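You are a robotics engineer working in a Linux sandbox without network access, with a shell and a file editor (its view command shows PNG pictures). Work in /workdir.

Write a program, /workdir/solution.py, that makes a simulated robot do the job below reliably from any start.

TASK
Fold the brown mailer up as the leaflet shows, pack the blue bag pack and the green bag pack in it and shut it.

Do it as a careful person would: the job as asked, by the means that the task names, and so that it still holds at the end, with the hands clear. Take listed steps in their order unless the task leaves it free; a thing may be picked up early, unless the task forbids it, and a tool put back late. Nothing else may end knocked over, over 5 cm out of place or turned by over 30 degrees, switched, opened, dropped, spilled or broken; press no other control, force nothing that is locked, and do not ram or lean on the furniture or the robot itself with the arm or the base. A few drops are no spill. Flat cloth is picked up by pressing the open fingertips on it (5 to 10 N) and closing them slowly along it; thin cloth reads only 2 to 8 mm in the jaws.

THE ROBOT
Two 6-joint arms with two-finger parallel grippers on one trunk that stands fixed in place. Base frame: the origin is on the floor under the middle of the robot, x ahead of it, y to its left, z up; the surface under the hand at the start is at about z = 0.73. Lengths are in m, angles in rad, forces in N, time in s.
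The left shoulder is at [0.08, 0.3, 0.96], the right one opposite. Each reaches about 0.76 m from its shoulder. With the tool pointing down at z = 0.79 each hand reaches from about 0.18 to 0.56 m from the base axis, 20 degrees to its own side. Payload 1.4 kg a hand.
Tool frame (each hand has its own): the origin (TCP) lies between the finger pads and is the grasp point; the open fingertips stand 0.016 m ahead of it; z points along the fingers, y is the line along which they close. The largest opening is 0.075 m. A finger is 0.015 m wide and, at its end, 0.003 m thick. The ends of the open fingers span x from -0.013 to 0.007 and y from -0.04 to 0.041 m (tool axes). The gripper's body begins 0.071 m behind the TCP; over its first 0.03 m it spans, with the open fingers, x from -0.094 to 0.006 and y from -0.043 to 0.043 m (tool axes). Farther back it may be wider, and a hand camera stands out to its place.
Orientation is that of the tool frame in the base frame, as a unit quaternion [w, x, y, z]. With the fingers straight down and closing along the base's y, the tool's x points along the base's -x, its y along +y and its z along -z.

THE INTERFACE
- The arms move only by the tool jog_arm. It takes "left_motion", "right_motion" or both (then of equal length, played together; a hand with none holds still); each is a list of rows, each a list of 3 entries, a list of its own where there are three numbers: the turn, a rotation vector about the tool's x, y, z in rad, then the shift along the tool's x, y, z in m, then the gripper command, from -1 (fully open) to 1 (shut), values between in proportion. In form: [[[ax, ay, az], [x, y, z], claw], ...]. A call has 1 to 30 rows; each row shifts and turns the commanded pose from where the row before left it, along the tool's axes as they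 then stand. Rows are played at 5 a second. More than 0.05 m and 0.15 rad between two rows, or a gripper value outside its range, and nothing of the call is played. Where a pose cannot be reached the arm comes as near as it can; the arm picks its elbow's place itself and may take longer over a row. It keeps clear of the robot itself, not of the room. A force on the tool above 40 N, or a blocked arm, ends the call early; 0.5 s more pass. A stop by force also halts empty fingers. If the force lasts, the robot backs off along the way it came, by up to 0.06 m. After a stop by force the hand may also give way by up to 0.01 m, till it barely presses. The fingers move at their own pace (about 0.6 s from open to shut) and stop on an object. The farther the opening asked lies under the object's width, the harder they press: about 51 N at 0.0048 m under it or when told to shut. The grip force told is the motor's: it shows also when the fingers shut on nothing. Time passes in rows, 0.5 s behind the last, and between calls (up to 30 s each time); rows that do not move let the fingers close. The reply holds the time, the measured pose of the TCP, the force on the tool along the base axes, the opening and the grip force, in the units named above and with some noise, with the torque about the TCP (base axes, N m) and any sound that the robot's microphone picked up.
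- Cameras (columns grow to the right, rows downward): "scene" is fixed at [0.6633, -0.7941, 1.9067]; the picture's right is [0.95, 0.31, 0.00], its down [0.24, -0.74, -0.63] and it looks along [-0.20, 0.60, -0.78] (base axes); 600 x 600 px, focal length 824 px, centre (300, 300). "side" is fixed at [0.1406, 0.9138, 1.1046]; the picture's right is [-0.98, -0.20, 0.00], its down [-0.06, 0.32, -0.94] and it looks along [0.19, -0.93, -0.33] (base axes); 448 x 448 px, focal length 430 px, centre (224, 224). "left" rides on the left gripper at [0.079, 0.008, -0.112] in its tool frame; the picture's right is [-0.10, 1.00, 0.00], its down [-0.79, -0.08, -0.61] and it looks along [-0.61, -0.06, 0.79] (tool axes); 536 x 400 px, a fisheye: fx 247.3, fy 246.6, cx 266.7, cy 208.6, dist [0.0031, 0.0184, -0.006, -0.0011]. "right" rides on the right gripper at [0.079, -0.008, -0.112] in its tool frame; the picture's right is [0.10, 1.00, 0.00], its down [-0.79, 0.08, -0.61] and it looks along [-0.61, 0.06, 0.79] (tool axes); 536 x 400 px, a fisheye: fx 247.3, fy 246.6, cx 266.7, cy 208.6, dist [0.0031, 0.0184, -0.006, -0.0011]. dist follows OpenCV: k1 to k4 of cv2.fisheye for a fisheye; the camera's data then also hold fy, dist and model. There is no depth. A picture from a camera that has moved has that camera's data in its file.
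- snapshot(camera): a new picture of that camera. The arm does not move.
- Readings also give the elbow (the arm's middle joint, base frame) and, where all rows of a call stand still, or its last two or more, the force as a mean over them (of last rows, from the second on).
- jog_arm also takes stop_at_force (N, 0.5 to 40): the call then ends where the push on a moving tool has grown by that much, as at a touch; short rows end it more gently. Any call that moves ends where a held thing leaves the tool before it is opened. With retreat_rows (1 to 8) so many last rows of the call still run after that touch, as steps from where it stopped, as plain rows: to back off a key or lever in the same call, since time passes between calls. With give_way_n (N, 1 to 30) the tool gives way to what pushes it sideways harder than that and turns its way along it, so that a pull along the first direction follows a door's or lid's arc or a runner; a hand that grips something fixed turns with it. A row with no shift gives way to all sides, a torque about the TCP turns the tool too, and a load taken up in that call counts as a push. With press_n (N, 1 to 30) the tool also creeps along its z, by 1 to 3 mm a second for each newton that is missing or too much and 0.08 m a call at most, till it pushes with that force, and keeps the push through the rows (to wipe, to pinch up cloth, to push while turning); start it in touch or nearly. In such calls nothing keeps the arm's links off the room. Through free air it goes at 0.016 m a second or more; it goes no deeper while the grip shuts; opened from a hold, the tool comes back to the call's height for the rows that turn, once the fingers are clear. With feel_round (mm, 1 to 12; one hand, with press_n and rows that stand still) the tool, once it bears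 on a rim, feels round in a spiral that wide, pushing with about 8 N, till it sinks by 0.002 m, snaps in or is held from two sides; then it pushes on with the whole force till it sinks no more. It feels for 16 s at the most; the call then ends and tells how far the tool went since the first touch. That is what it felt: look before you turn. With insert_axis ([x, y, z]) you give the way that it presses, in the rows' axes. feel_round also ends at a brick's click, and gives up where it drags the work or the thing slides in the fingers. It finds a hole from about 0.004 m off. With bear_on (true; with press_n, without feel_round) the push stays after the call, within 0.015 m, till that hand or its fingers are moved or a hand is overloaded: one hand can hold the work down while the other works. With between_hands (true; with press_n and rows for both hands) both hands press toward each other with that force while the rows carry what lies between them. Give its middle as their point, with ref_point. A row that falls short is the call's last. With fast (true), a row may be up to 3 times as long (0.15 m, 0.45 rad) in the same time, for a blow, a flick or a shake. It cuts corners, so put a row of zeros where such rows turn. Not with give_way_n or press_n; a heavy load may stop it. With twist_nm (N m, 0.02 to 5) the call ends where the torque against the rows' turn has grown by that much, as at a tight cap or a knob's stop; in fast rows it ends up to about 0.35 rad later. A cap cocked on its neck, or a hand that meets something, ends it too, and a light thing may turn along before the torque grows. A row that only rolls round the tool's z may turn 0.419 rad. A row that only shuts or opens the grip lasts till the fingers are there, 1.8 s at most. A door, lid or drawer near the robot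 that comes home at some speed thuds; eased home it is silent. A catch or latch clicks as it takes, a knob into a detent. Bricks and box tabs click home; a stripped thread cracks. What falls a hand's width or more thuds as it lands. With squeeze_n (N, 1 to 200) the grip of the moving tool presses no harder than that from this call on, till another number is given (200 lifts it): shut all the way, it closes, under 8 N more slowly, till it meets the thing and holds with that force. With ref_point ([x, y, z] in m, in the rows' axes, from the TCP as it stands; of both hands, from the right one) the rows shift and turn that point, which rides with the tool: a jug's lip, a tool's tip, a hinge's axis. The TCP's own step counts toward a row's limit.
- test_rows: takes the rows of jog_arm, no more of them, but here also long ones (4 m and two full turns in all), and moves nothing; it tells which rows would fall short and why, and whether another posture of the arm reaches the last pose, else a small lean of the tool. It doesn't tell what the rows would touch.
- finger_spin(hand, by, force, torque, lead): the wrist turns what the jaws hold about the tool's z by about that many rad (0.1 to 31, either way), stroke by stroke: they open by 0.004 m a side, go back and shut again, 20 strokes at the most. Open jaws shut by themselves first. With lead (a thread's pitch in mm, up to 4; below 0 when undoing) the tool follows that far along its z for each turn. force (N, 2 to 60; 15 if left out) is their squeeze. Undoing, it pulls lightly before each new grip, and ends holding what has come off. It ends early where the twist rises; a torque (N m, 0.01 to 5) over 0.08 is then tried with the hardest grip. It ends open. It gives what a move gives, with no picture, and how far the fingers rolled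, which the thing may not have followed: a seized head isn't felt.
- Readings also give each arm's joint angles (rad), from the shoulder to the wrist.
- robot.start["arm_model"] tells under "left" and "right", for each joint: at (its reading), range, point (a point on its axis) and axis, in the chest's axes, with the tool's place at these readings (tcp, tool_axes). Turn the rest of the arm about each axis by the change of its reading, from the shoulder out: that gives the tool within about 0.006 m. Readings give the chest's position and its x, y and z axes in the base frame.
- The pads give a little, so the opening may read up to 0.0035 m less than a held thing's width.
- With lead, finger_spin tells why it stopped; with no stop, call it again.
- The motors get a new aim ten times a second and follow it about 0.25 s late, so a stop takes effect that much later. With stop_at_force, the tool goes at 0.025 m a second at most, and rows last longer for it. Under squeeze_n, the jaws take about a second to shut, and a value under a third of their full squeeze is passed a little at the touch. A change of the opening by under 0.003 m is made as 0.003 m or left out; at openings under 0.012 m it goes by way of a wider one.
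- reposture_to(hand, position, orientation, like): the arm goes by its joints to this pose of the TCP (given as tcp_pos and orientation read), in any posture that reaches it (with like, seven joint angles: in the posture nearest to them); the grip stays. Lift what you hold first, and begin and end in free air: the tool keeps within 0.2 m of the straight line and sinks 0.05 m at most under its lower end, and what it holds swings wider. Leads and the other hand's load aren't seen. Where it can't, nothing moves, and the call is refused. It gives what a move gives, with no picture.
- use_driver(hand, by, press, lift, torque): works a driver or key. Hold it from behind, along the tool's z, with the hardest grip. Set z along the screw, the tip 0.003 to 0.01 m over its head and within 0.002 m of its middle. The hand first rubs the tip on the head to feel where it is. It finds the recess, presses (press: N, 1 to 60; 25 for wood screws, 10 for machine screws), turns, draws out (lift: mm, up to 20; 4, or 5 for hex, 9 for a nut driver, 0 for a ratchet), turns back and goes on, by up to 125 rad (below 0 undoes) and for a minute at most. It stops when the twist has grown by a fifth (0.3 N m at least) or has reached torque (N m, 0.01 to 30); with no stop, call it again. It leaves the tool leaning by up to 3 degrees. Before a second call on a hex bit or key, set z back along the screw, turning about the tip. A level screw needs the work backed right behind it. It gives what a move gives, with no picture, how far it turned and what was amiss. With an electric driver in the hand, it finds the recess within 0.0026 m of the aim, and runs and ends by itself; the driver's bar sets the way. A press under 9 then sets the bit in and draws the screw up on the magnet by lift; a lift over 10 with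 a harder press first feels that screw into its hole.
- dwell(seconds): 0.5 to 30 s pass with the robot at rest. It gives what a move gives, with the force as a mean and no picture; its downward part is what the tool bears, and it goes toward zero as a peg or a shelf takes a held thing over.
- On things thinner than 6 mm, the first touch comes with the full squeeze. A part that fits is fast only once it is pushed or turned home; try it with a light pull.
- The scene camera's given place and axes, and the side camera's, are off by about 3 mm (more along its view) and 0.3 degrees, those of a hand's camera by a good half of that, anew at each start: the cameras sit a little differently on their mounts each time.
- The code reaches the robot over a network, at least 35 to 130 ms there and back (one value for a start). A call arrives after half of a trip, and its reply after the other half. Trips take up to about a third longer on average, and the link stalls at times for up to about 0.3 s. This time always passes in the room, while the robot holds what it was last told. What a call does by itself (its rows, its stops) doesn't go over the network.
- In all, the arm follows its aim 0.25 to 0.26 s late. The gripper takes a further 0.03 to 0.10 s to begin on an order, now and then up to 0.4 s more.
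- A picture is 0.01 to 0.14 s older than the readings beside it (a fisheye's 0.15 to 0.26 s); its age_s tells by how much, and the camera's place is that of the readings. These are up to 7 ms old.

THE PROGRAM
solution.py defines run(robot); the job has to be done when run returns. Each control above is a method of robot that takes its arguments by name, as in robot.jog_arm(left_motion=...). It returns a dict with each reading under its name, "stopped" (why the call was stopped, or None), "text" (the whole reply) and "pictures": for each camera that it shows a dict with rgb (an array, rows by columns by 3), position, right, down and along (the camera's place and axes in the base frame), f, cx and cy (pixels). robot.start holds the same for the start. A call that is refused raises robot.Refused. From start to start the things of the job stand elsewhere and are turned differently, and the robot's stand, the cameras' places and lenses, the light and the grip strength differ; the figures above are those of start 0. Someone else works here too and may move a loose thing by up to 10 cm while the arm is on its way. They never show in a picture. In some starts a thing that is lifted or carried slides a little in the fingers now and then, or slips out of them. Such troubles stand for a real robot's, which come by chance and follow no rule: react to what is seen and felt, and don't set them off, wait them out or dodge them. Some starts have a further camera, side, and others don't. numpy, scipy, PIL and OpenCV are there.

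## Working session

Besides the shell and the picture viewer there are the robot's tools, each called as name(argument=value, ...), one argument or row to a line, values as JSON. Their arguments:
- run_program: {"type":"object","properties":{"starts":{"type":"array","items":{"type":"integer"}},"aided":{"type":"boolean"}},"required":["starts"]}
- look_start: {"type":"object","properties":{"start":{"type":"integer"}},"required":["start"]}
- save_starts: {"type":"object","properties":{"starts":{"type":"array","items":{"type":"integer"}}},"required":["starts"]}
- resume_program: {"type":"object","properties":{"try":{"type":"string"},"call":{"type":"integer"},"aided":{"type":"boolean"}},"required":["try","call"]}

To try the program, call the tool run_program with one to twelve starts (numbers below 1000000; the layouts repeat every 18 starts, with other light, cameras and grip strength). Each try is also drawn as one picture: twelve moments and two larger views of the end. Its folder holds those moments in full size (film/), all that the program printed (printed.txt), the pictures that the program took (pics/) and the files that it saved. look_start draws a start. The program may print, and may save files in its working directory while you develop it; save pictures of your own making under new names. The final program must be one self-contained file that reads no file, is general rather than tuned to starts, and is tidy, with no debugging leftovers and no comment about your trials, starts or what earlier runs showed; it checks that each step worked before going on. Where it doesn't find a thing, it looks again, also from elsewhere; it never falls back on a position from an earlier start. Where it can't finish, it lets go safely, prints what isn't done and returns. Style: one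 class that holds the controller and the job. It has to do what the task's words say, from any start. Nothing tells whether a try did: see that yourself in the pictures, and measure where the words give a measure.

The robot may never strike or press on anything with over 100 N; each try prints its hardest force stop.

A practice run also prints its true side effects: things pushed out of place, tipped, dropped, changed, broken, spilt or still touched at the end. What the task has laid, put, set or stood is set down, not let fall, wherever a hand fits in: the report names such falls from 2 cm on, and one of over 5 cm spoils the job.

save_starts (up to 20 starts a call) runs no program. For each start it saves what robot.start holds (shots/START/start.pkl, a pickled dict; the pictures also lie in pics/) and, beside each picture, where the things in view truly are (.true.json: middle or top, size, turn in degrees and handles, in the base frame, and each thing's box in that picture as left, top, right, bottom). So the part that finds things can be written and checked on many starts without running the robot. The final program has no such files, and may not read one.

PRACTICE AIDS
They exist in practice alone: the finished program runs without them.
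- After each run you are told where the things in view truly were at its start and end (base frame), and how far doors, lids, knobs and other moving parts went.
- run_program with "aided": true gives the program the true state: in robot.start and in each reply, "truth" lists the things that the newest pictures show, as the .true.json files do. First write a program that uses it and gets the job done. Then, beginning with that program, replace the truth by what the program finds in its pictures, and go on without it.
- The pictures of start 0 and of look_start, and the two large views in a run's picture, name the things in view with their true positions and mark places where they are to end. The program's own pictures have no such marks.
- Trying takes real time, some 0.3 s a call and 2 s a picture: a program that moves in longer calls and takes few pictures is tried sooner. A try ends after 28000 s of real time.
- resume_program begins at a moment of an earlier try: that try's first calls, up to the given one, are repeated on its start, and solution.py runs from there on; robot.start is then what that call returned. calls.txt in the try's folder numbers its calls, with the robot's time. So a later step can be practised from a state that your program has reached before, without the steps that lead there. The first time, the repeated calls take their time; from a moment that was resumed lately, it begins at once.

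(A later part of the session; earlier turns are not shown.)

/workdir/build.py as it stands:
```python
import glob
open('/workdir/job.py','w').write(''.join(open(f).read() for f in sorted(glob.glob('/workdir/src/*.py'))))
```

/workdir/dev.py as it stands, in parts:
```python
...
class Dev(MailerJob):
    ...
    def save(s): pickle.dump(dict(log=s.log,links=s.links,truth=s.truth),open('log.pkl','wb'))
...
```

View /workdir/slip71.png

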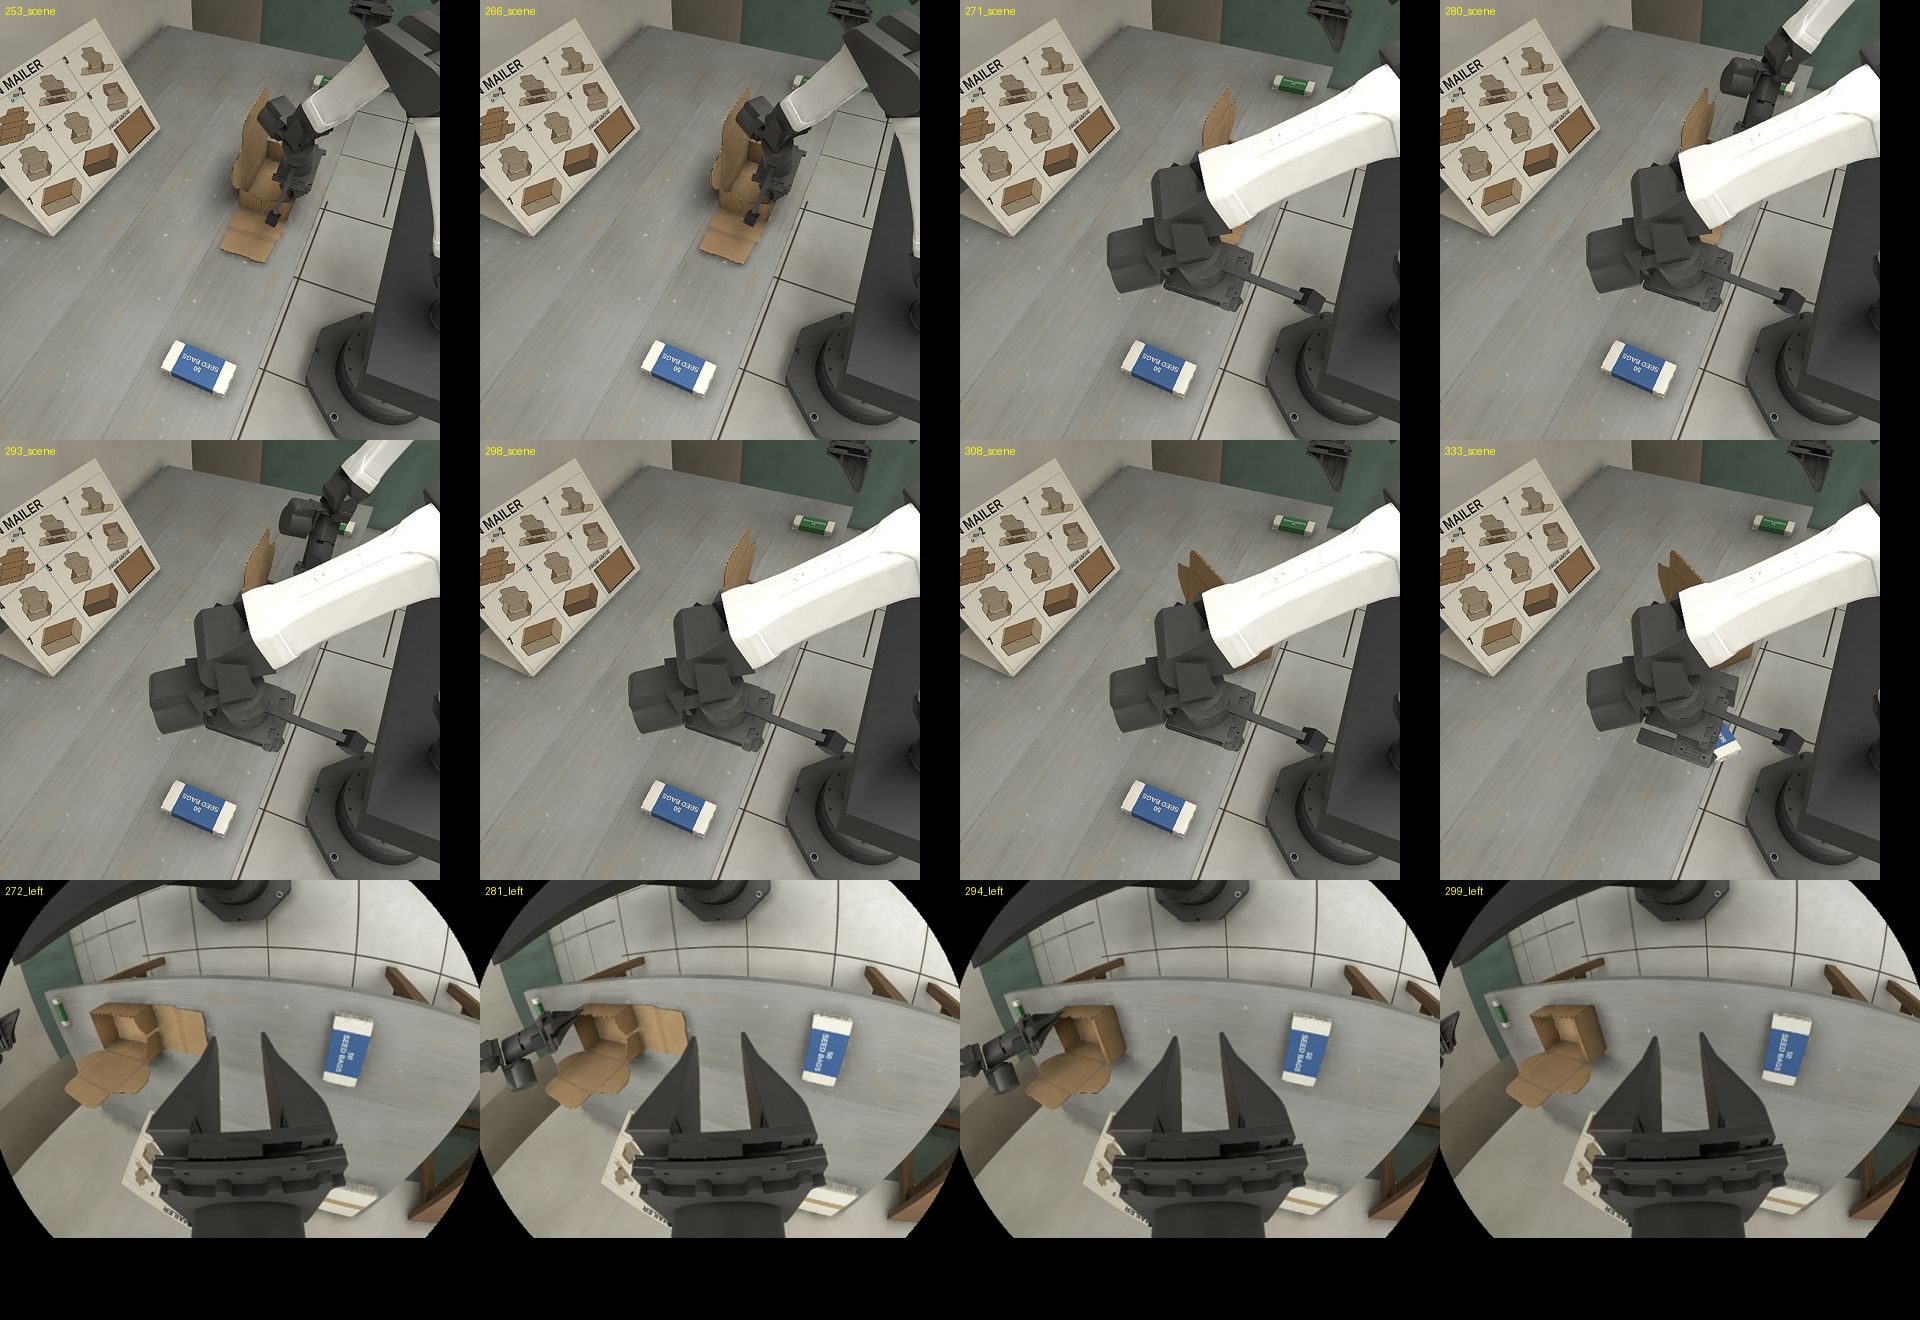

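View /workdir/runs/095_start71/film.png

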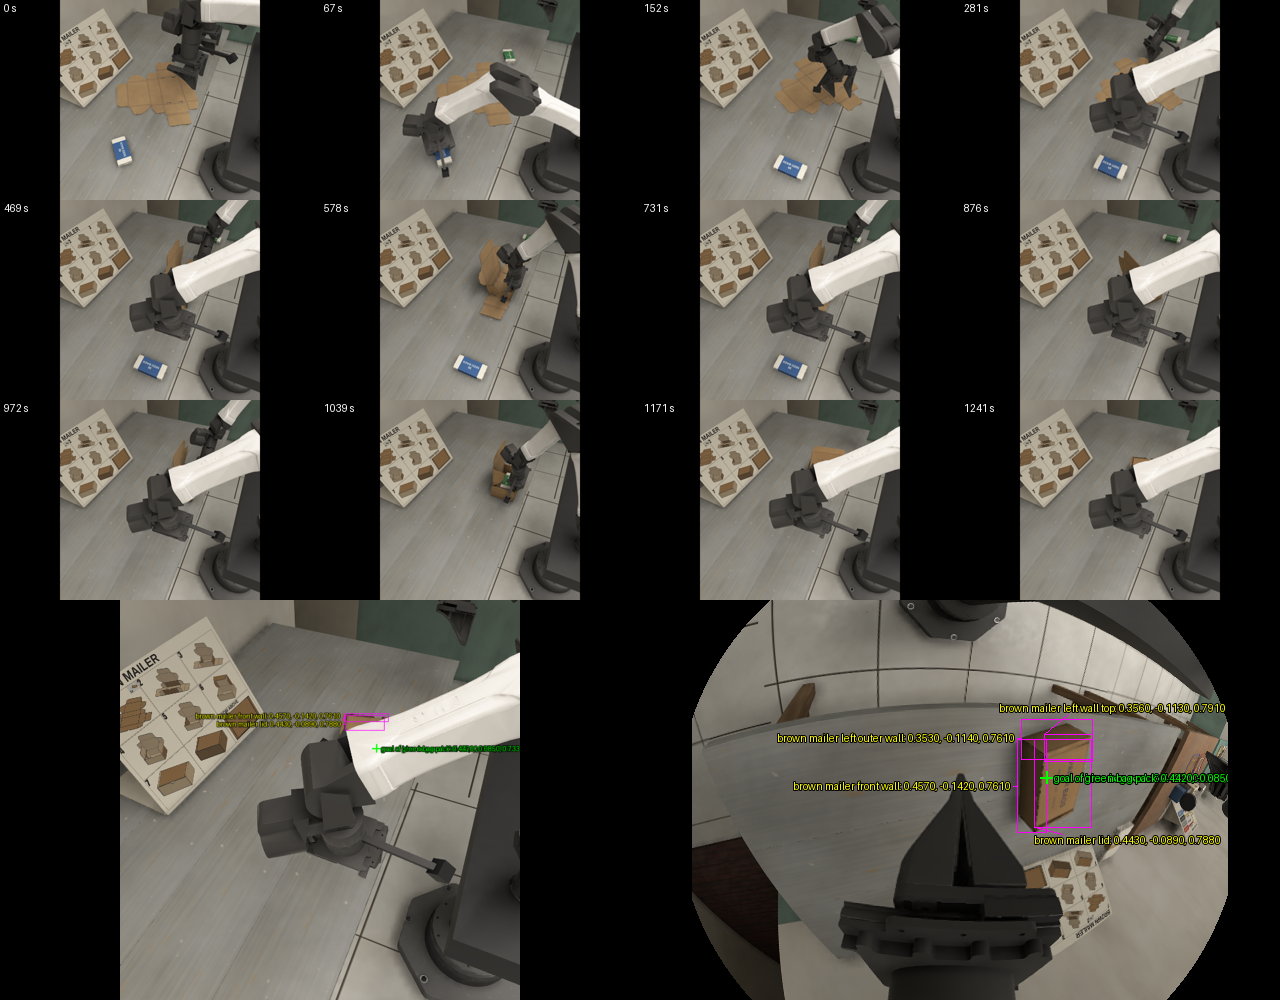

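View /workdir/runs/095_start65/film.png

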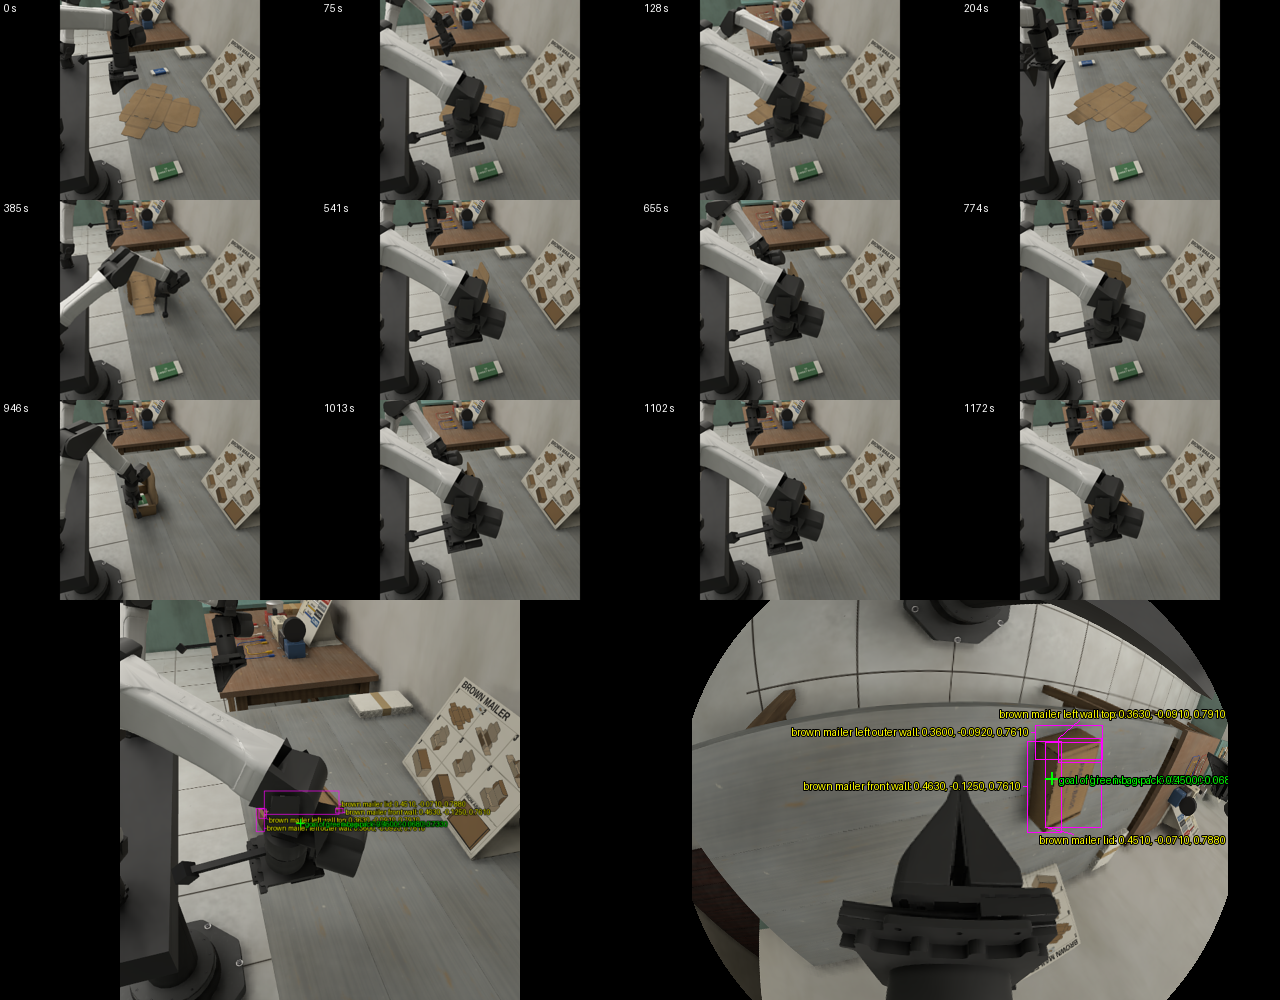

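View /workdir/runs/095_start70/film.png

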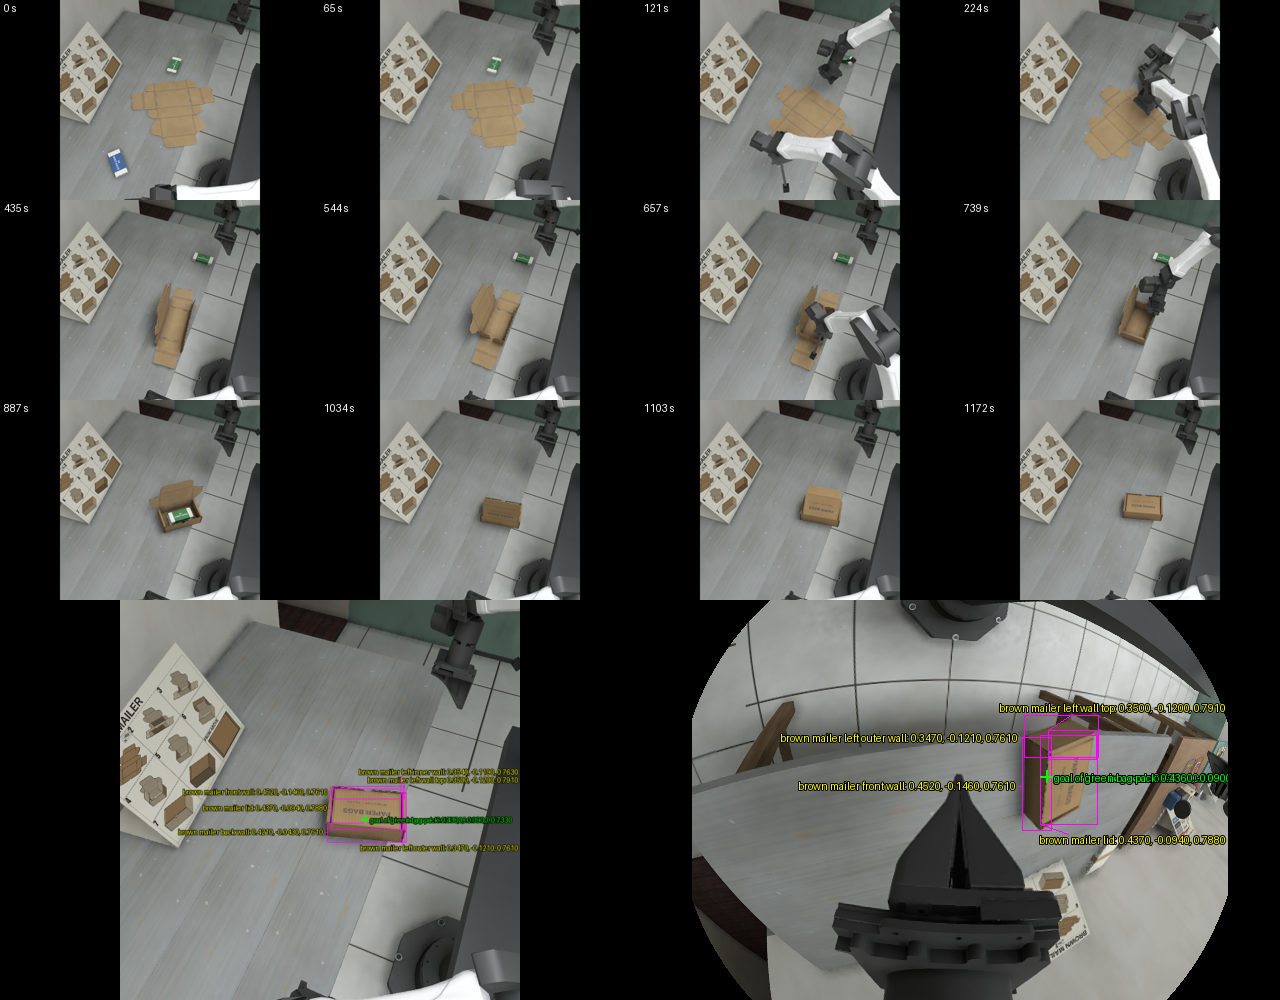

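```bash
cd /workdir && python - <<'E'
from PIL import Image, ImageDraw
d='runs/095_start71/pics/'
names=['308_scene','312_left','314_left','333_scene','334_left','338_left','341_left','343_left','345_left','352_left','356_scene','357_left']
M=Image.new('RGB',(4*480,3*440))
for i,n in enumerate(names):
    im=Image.open(d+n+'.png').convert('RGB')
    im.thumbnail((480,440))
    ImageDraw.Draw(im).text((5,5),n,fill=(255,255,0))
    M.paste(im,((i%4)*480,(i//4)*440))
M.save('slip71b.png')
E
sed -n 270,325p runs/095_start71/calls.txt | tr '\n' ';'; sed -n 384,526p solution.py
```

```text
270 784.4 s jog_arm;271 787.4 s jog_arm;272 790.6 s jog_arm;273 795.1 s jog_arm;274 795.2 s snapshot;275 795.3 s snapshot;276 795.5 s snapshot;277 798.5 s jog_arm;278 798.6 s snapshot;279 800.8 s jog_arm;280 801.0 s snapshot;281 803.0 s jog_arm;282 806.5 s jog_arm;283 811.1 s jog_arm;284 812.6 s jog_arm;285 814.0 s jog_arm;286 815.4 s jog_arm;287 816.9 s jog_arm;288 819.1 s jog_arm;289 820.2 s jog_arm;290 822.5 s jog_arm;291 823.9 s jog_arm;292 824.7 s jog_arm;293 825.8 s jog_arm;294 826.6 s jog_arm;295 827.4 s jog_arm;296 828.8 s jog_arm;297 829.6 s reposture_to;298 830.5 s reposture_to;299 830.6 s snapshot;300 830.7 s snapshot;301 830.9 s snapshot;302 836.1 s jog_arm;303 839.8 s jog_arm;304 839.9 s snapshot;305 842.8 s jog_arm;306 845.8 s jog_arm;307 845.9 s snapshot;308 849.0 s jog_arm;309 849.1 s snapshot;310 851.4 s jog_arm;311 851.5 s snapshot;312 853.6 s jog_arm;313 857.3 s jog_arm;314 862.6 s jog_arm;315 865.5 s jog_arm;316 868.1 s jog_arm;317 870.1 s jog_arm;318 870.2 s snapshot;319 873.1 s jog_arm;320 876.0 s jog_arm;321 876.1 s snapshot;322 876.2 s snapshot;323 876.4 s snapshot;324 881.0 s jog_arm;325 882.2 s jog_arm;    def go(self, legs, rest=0, **options):
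        """Play the legs of one hand or both, and then some rows at rest."""
        routes = {hand: self.route(hand, way if isinstance(way, list) else [way]) for hand, way in legs.items()}
        if any(self.slack(hand, step[0]) < -0.05 for hand in routes for step in routes[hand]):
            raise Trouble('a pose is out of reach')
        steps = [{hand: route[min(i, len(route) - 1)] for hand, route in routes.items()}
                 for i in range(max(map(len, routes.values())) + rest)]
        while steps:
            steps = self.play(steps, options)

    def play(self, steps, options):
        """Send as many steps as fit into one call, and return those that are left."""
        rows, step_of_row = {hand: [] for hand in steps[0]}, []
        idle = {hand: (self.aim[hand], self.width[hand], self.load[hand]) for hand in NAME}
        for index, step in enumerate(steps):
            poses = {hand: self.lead(hand, *step[hand]) for hand in step}
            parts = 1 + int(max(max(np.linalg.norm(p - self.command[hand][0]) / 0.048,
                                    np.linalg.norm(rotvec(self.command[hand][1].T @ R)) / 0.145)
                                for hand, (p, R) in poses.items()))
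            if len(step_of_row) + parts > 30:
                break
            step_of_row += [index] * parts
            for left in range(parts, 0, -1):
                for hand, (p, R) in poses.items():
                    p0, R0 = self.command[hand]
                    shift, turn = (p - p0) / left, rotvec(R0.T @ R) / left
                    rows[hand].append([turn.tolist(), (R0.T @ shift).tolist(), 1 - self.width[hand] / 37.5])
                    self.command[hand] = (p0 + shift, R0 @ rot(turn))
        stop = self.send(rows, options)
        if not stop:
            return steps[step_of_row[-1] + 1:]
        brushed = re.search(r'row (\d+) \((\w+) hand\): the held thing left', stop)
        if brushed:
            index = step_of_row[min(int(brushed[1]), len(step_of_row)) - 1]
            rest = [{**idle, **step} for step in steps[index:]]
            if rest[0][LEFT if brushed[2] == 'left' else RIGHT][1] > 0:
                return rest
        raise Trouble(stop.split(';')[0])

    def lead(self, hand, angles, width, load):
        """The pose to command so that the arm comes to `angles` and bears `load` there."""
        links = self.links[hand]
        self.heading[hand] = np.clip(self.heading[hand] + (angles - self.aim[hand]) / (0.15 * DEG), -1, 1)
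        p, _, points, axes = self.chain(links, angles)
        torque = np.cross(axes, p - points) @ load[:3] + axes @ load[3:]
        target = angles + self.heading[hand] * (FRICTION + self.error[hand][18:24]) + SAG + torque / STIFFNESS
        self.target[hand] = np.clip(target, links['range'][:, 0] + 0.01, links['range'][:, 1] - 0.01)
        self.aim[hand], self.width[hand], self.load[hand] = angles, float(width), load
        return self.chain(links, self.target[hand])[:2]

    def send(self, rows, options):
        """Make the call, and tell why it ended early, if it did."""
        try:
            self.take(self.robot.jog_arm(**{NAME[hand] + '_motion': rows[hand] for hand in rows}, **options))
            stop = self.reading['stopped'] or next((key for key in self.reading if 'out of reach' in key), None)
        except self.robot.Refused as refusal:
            stop = f'a move is refused: {refusal}'
        if stop:
            for hand in NAME:
                self.rest_here(hand)
            self.adrift = set(NAME)
        return stop

    def take(self, reply):
        self.reading = reply
        self.clicks += str(reply.get('heard')).count('click')

    def wait(self, seconds):
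        self.take(self.robot.dwell(seconds=seconds))

    def where(self, hand):
        """The fingertips' place in the base frame, in mm with z counted from the table, and the hand's axes."""
        p, R = self.sensed_pose(hand)
        return (p - [0, 0, TABLE]) * 1000 + R @ fingertip(), R

    def gap(self, hand, leg):
        """The step in mm from the hand to the end of a leg."""
        p, R = self.sensed_pose(hand)
        return (leg['p'] - p - R @ leg['by']) * 1000

    def distance(self, hand, leg):
        return np.linalg.norm(self.gap(hand, leg))

    def shortfall(self, hand, leg):
        """The part of that step which lies along the leg's push."""
        return self.gap(hand, leg) @ leg['load'][:3] / np.linalg.norm(leg['load'][:3])

    def insist(self, hand, leg_for, force):
        """Raise a push till the hand gets near the end of its leg, and return that push."""
        for force in force + np.array([0, 1.2, 2.4, 3.6]):
            self.go({hand: leg_for(force)}, rest=1)
            if self.shortfall(hand, leg_for(force)) < 6:
                break
        return force

    def spot(self, point, turn, width=None, **more):
        """A leg to a place given in the base frame, in mm, with z counted from the table."""
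        return self.leg(point, turn, width, place=(0, 0, 0), mirror=1, **more)

    def free(self, point, turn, width=None, **more):
        """Such a leg through free air, made joint by joint."""
        return dict(self.spot(point, turn, width, pace=35, **more), swing=True)

    def aside(self, hand, ahead=310):
        """The leg to where a hand is out of the way and its camera sees the mailer."""
        return self.free((ahead, hand * 380, 180), (0, -hand * 25, 0))

    def park(self, *hands, ahead=310):
        """Move hands aside; one whose command is in doubt after a stop gets a known one there."""
        self.go({hand: self.aside(hand, ahead) for hand in hands}, rest=3)
        for hand in self.adrift.intersection(hands):
            p, R = self.command[hand]
            with suppress(self.robot.Refused):
                self.take(self.robot.reposture_to(hand=NAME[hand], position=p.tolist(), orientation=matrix_quaternion(R),
                                                  like=self.reading[NAME[hand] + '_joint angles']))
                self.adrift.remove(hand)

    def withdraw(self):
        """Ease off, set down a pack that is held, let go, and draw both hands back and aside."""
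        hands, self.holder = sorted(NAME, key=lambda hand: hand == self.holder), None
        for hand in hands:
            tip, R = self.where(hand)
            with suppress(Trouble):
                self.go({hand: self.spot(tip, R, rows=4)})
                if self.width[hand] == 0 and self.read_width(hand) > 40:
                    self.go({hand: self.spot((*tip[:2], 5), R, pace=7)}, stop_at_force=12)
        for hand in hands:
            tip, R = self.where(hand)
            back = tip - 70 * R[:, 2] * (tip[2] < 160 or tip[1] * hand < 200)
            height = max(back[2], 150)
            legs = [self.spot(tip, R, min(self.read_width(hand) + 22, 75), rows=4),
                    self.spot(0.7 * tip + 0.3 * back, R, pace=7),
                    self.spot(back, R, 75, pace=7), self.spot((*back[:2], height), R)]
            if back[1] * hand < 150 and self.angle['back'] > 60:
                legs += [self.spot((275, back[1], height + 20), (-hand * 65, 0, -10)),
                         self.spot((275, hand * 150, 180), (-hand * 40,))]
            for leg in legs + [self.aside(hand)]:
                with suppress(Trouble):
                    self.go({hand: leg}, squeeze_n=200)


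    # ----------------------------------------------------------------------- sight
```

View /workdir/slip71b.png

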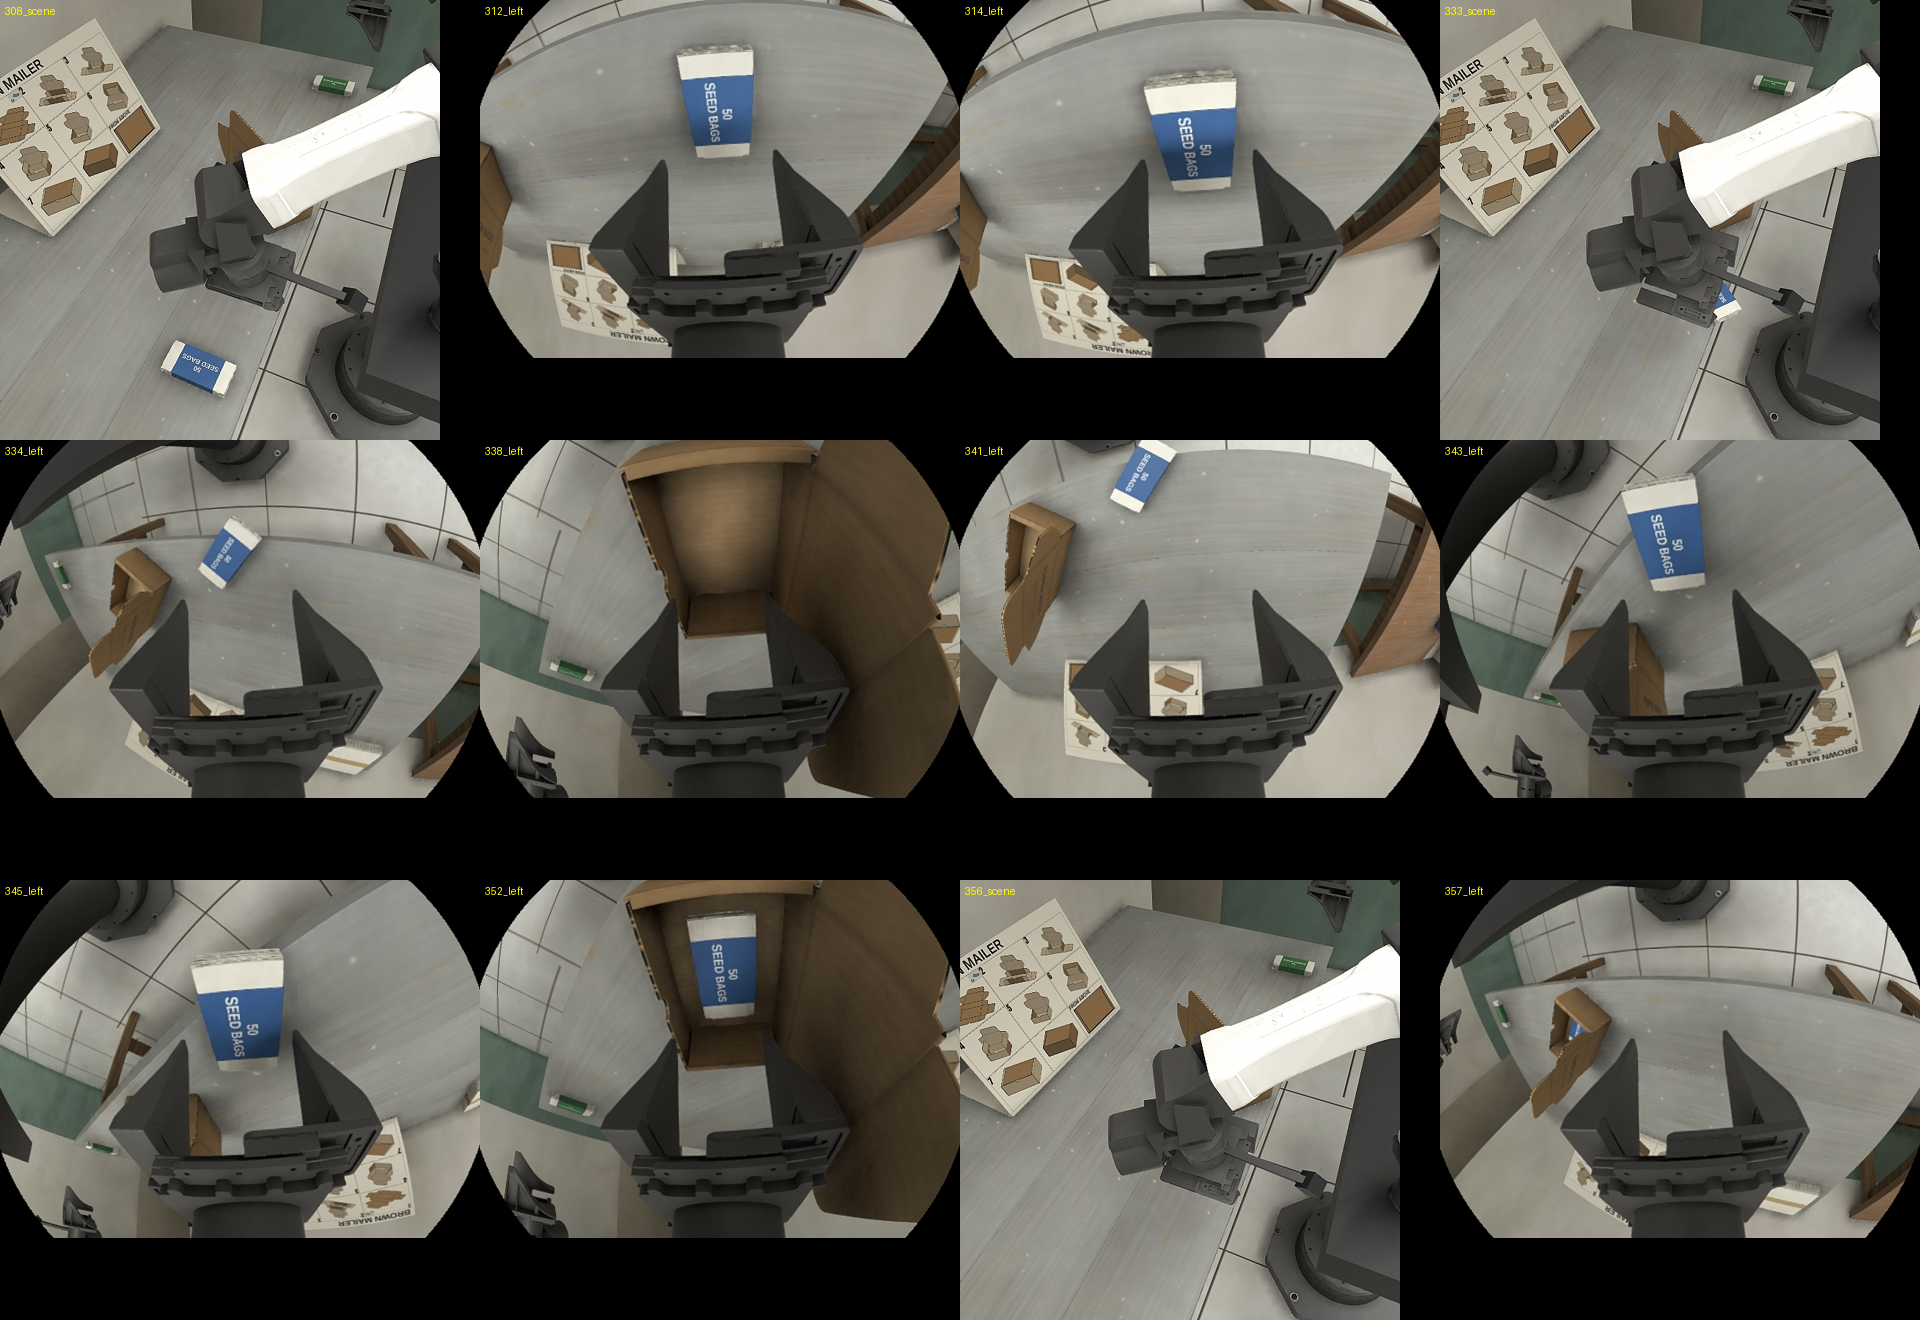

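```bash
cd /workdir && ls . src | head -150 && cat final.py && sed -n 1,135p solution.py
```

```text
.:
__pycache__
blank.py
build.py
cams.pkl
cams.py
cmp.py
ctl.py
dev.py
dry.py
dry2.py
dry3.py
e1.py
e2.py
ed.py
ends_095.png
ex.py
ex2.py
feas.py
fik.py
final.py
final_solution.py
fr.py
fr2.py
job.py
kin.py
lf.sh
lg.py
lg2.py
lg3.py
lt.sh
model.py
mont.py
off.py
old
pf.py
pics
px.py
pxs.py
runs
s1.py
s2.py
s3.py
s4.py
sc1.pkl
sc2.pkl
sets.pkl
sets2.pkl
sh.sh
shots
show.py
slip71.png
slip71b.png
solution.py
src
start0
t1.py
t10.py
t11.py
t12.py
t13.py
t14.py
t15.py
t16.py
t17.py
t18.py
t19.py
t2.py
t20.py
t21.py
t22.py
t23.py
t24.py
t25.py
t3.py
t4.py
t5.py
t55.py
t6.py
t7.py
t8.py
t9.py
v
vis.pkl
vis.py
vis2.py
whole.py
wx.py

src:
0_head.py
1_arm.py
2_sight.py
3_survey.py
5_walls.py
6_sides.py
7_lid.py
9_tail.py
"""src -> final_solution.py without the dev hooks"""
import build,re,ast
s=open('job.py').read()
s=re.sub(r"(?m)^ *self\.(trace|report|view|snap|mark)\(.*\n","",s)
a="            self.out_of_reach(routes)\n";assert a in s
s=s.replace(a,"            raise Trouble('a pose is out of reach')\n")
a="    def out_of_reach(self, routes):\n        raise Trouble('a pose is out of reach')\n\n";assert a in s
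s=s.replace(a,"")
tree=ast.parse(s)
open('final_solution.py','w').write(s)
for f in ast.walk(tree):
    if isinstance(f,ast.FunctionDef):
        st={n.id for n in ast.walk(f) if isinstance(n,ast.Name) and isinstance(n.ctx,ast.Store)}|{a.arg for a in f.args.args}
        ld={n.id for n in ast.walk(f) if isinstance(n,ast.Name) and isinstance(n.ctx,ast.Load)}
        if st-ld-{'_','self'}: print('unused',f.name,st-ld-{'_','self'})
defs={n.name for n in ast.walk(tree) if isinstance(n,ast.FunctionDef)}
attrs={n.attr for n in ast.walk(tree) if isinstance(n,ast.Attribute) and isinstance(n.ctx,ast.Load)}|{n.id for n in ast.walk(tree) if isinstance(n,ast.Name) and isinstance(n.ctx,ast.Load)}
print('never called',defs-attrs)
own={n.attr for n in ast.walk(tree) if isinstance(n,ast.Attribute) and isinstance(n.value,ast.Name) and n.value.id=='self'}
stored={n.attr for n in ast.walk(tree) if isinstance(n,ast.Attribute) and isinstance(n.ctx,ast.Store)}
print('undefined',own-defs-stored)
print('unused globals',{t.id for n in tree.body if isinstance(n,ast.Assign) for t in ast.walk(n) if isinstance(t,ast.Name) and isinstance(t.ctx,ast.Store)}-attrs)
print(len(s.splitlines()),'lines, longest',max(map(len,s.splitlines())))
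"""Fold the brown mailer, pack the two bag packs in it and shut it.

The job is described in millimetres and degrees in the mailer's own frame: the origin lies
on the table under the middle of the base, X points to the lid, Y to the left of it, Z up.
The arms are described in metres and radians in the robot's base frame.
"""
import re
from contextlib import suppress
from types import SimpleNamespace

import cv2
import numpy as np

LEFT, RIGHT = 1, -1
NAME = {LEFT: 'left', RIGHT: 'right'}
DEG = np.pi / 180
TABLE = 0.730
DOWN = np.diag([-1.0, 1.0, -1.0])

# Arm: the six moving joints, their stiffness, and the lag that friction and sag give them.
JOINTS = [0, 1, 3, 4, 5, 6]
STIFFNESS = np.array([80, 80, 80, 10, 10, 10.0])
FRICTION = np.array([0.43, 1.5, 1.0, 0.7, 0.72, 0.85]) * DEG
SAG = np.array([0, -0.3, 0, 0, 0, 0]) * DEG
MID_POSTURE = np.array([0.5, 0.8, 1.3, 0.7, 1.6, 0])

# Errors of an arm, as expected value and spread: joint offsets (6), shift and tilt of the
# shoulder (3 + 3), shift and tilt of the camera (3 + 3), backlash (6), joint scale (6).
ERROR_MEAN = np.r_[np.array([0, 1.1, 0, 0, 0, 0]) * DEG, -0.003, 0, 0, 0, -DEG, 0, np.zeros(6),
                   np.array([0.2, 0.1, 0.1, 0.2, 0.2, 0.15]) * DEG, 0, 0.005, 0.001, -0.004, -0.004, -0.002]
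ERROR_SPREAD = np.r_[np.array([0.6, 0.6, 0.7, 3.5, 1.2, 3]) * DEG, 0.02, 0.008, 0.005, np.array([0.3, 0.3, 0.5]) * DEG,
                     0.0014, 0.0014, 0.0025, [0.25 * DEG] * 3, [0.06 * DEG] * 3, [0.12 * DEG] * 3, [0.003] * 6]


def rot(vector):
    return cv2.Rodrigues(np.array(vector, float))[0]


def rotvec(R):
    v = np.array([R[2, 1] - R[1, 2], R[0, 2] - R[2, 0], R[1, 0] - R[0, 1]]) / 2
    sine, cosine = np.linalg.norm(v), (np.trace(R) - 1) / 2
    if sine < 1e-6:
        return v if cosine > 0 else cv2.Rodrigues(R)[0].ravel()
    return v * np.arctan2(sine, cosine) / sine


def quaternion_matrix(q):
    q = np.array(q, float) / np.linalg.norm(q)
    K = np.cross(np.eye(3), q[1:])
    return np.eye(3) + 2 * q[0] * K + 2 * K @ K


def matrix_quaternion(R):
    half = rotvec(R) / 2
    angle = np.linalg.norm(half)
    return [float(np.cos(angle)), *(half * np.sinc(angle / np.pi)).tolist()]


def spin(degrees):
    return rot([0, 0, degrees * DEG])


def wrap(degrees):
    return (degrees + 180) % 360 - 180


def attitude(heel, roll=0, pitch=0):
    """A hand that points down, its heel toward the given azimuth, then rolled and pitched."""
    return spin(heel) @ rot([roll * DEG, 0, 0]) @ rot([0, pitch * DEG, 0]) @ DOWN


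def fingertip(side=0, width=0):
    """The end of one finger (side +-1) or the point between both, in the tool's frame."""
    return np.array([0.5, side * (width / 2 + 1), 16.0])


def panel_table():
    """name: (parent, point on the crease, axis of the fold, outline when flat)."""
    table = {
        'base': (None, None, None, [(-54, -93), (54, -93), (54, 93), (-54, 93)]),
        'front': ('base', (-54, 0), (0, 1), [(-113, -90), (-54, -90), (-54, 90), (-113, 90)]),
        'back': ('base', (54, 0), (0, -1), [(54, -90), (113, -90), (113, 90), (54, 90)]),
        'lid': ('back', (113, 0), (0, -1), [(113, -82), (217.4, -82), (217.4, 82), (113, 82)]),
        'tuck': ('lid', (217.4, 0), (0, -1), [(217.4, -78), (253, -78), (265, -73), (269.5, -62),
                                              (269.5, 62), (265, 73), (253, 78), (217.4, 78)])}
    ear = [(57, 90), (111, 90), (110, 116), (95, 140), (60, 140), (57.5, 137)]
    wing = [(113.5, 82), (210.5, 82), (192, 132.5), (158, 132.5), (142, 122), (129, 110), (120, 98)]
    for side in (LEFT, RIGHT):
        for name, parent, crease, outline in (
                ('front ear', 'front', 90, [(-x, y) for x, y in ear[::-1]]),
                ('back ear', 'back', 90, ear),
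                ('outer', 'base', 93, [(-55.5, 93), (55.5, 93), (55.5, 152.5), (-55.5, 152.5)]),
                ('top', ('outer', side), 152.5, [(-51.5, 152.5), (51.5, 152.5), (51.5, 159), (-51.5, 159)]),
                ('inner', ('top', side), 159, [(-51.5, 159), (51.5, 159), (49, 217), (-49, 217)]),
                ('wing', 'lid', 82, wing)):
            table[name, side] = (parent, (0, side * crease), (side, 0),
                                 [(x, side * y) for x, y in outline[::side]])
    return table


def rim_points(outline, height=0, inset=0):
    """Points every few mm along an outline, and its direction at each but the corners."""
    points, directions = [], []
    corners = np.c_[outline, np.full(len(outline), height)]
    for a, b in zip(corners, np.roll(corners, -1, 0)):
        count, along = int(np.linalg.norm(b - a) / 6) + 1, (b - a) / np.linalg.norm(b - a)
        points += [a + (b - a) * i / count + inset * np.cross([0, 0, 1], along) for i in range(count)]
        directions += [along * (i > 0) for i in range(count)]
    return np.array(points), np.array(directions)


def side_folds(side, state):
    return {(part, side): angle for part, angle in zip(('outer', 'top', 'inner'), state)}


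def panel_poses(angles):
    """Turn and shift that take each panel from the flat blank to its folded place."""
    poses = {'base': (np.eye(3), np.array([0, 0, 1.5]))}
    for name, (parent, crease, axis, _) in list(PANELS.items())[1:]:
        (R, t), fold, crease = poses[parent], rot(np.r_[axis, 0] * angles[name] * DEG), np.r_[crease, 0]
        poses[name] = R @ fold, R @ (crease - fold @ crease) + t
    return poses


def flat_shape(points, margin=0):
    """Which points (X, Y) lie on the flat blank, grown by a margin."""
    image = np.zeros((700, 700), np.uint8)
    for *_, outline in PANELS.values():
        cv2.fillPoly(image, [np.round(np.add(outline, 350)).astype(np.int32)], 1)
    image = cv2.morphologyEx(image, cv2.MORPH_CLOSE, np.ones((5, 5)))
    depth = cv2.distanceTransform(image, cv2.DIST_L2, 5) - cv2.distanceTransform(1 - image, cv2.DIST_L2, 5)
    index = np.clip(np.round(points[..., :2] + 350), 0, 699).astype(int)
    return depth[index[..., 1], index[..., 0]] > -margin
```

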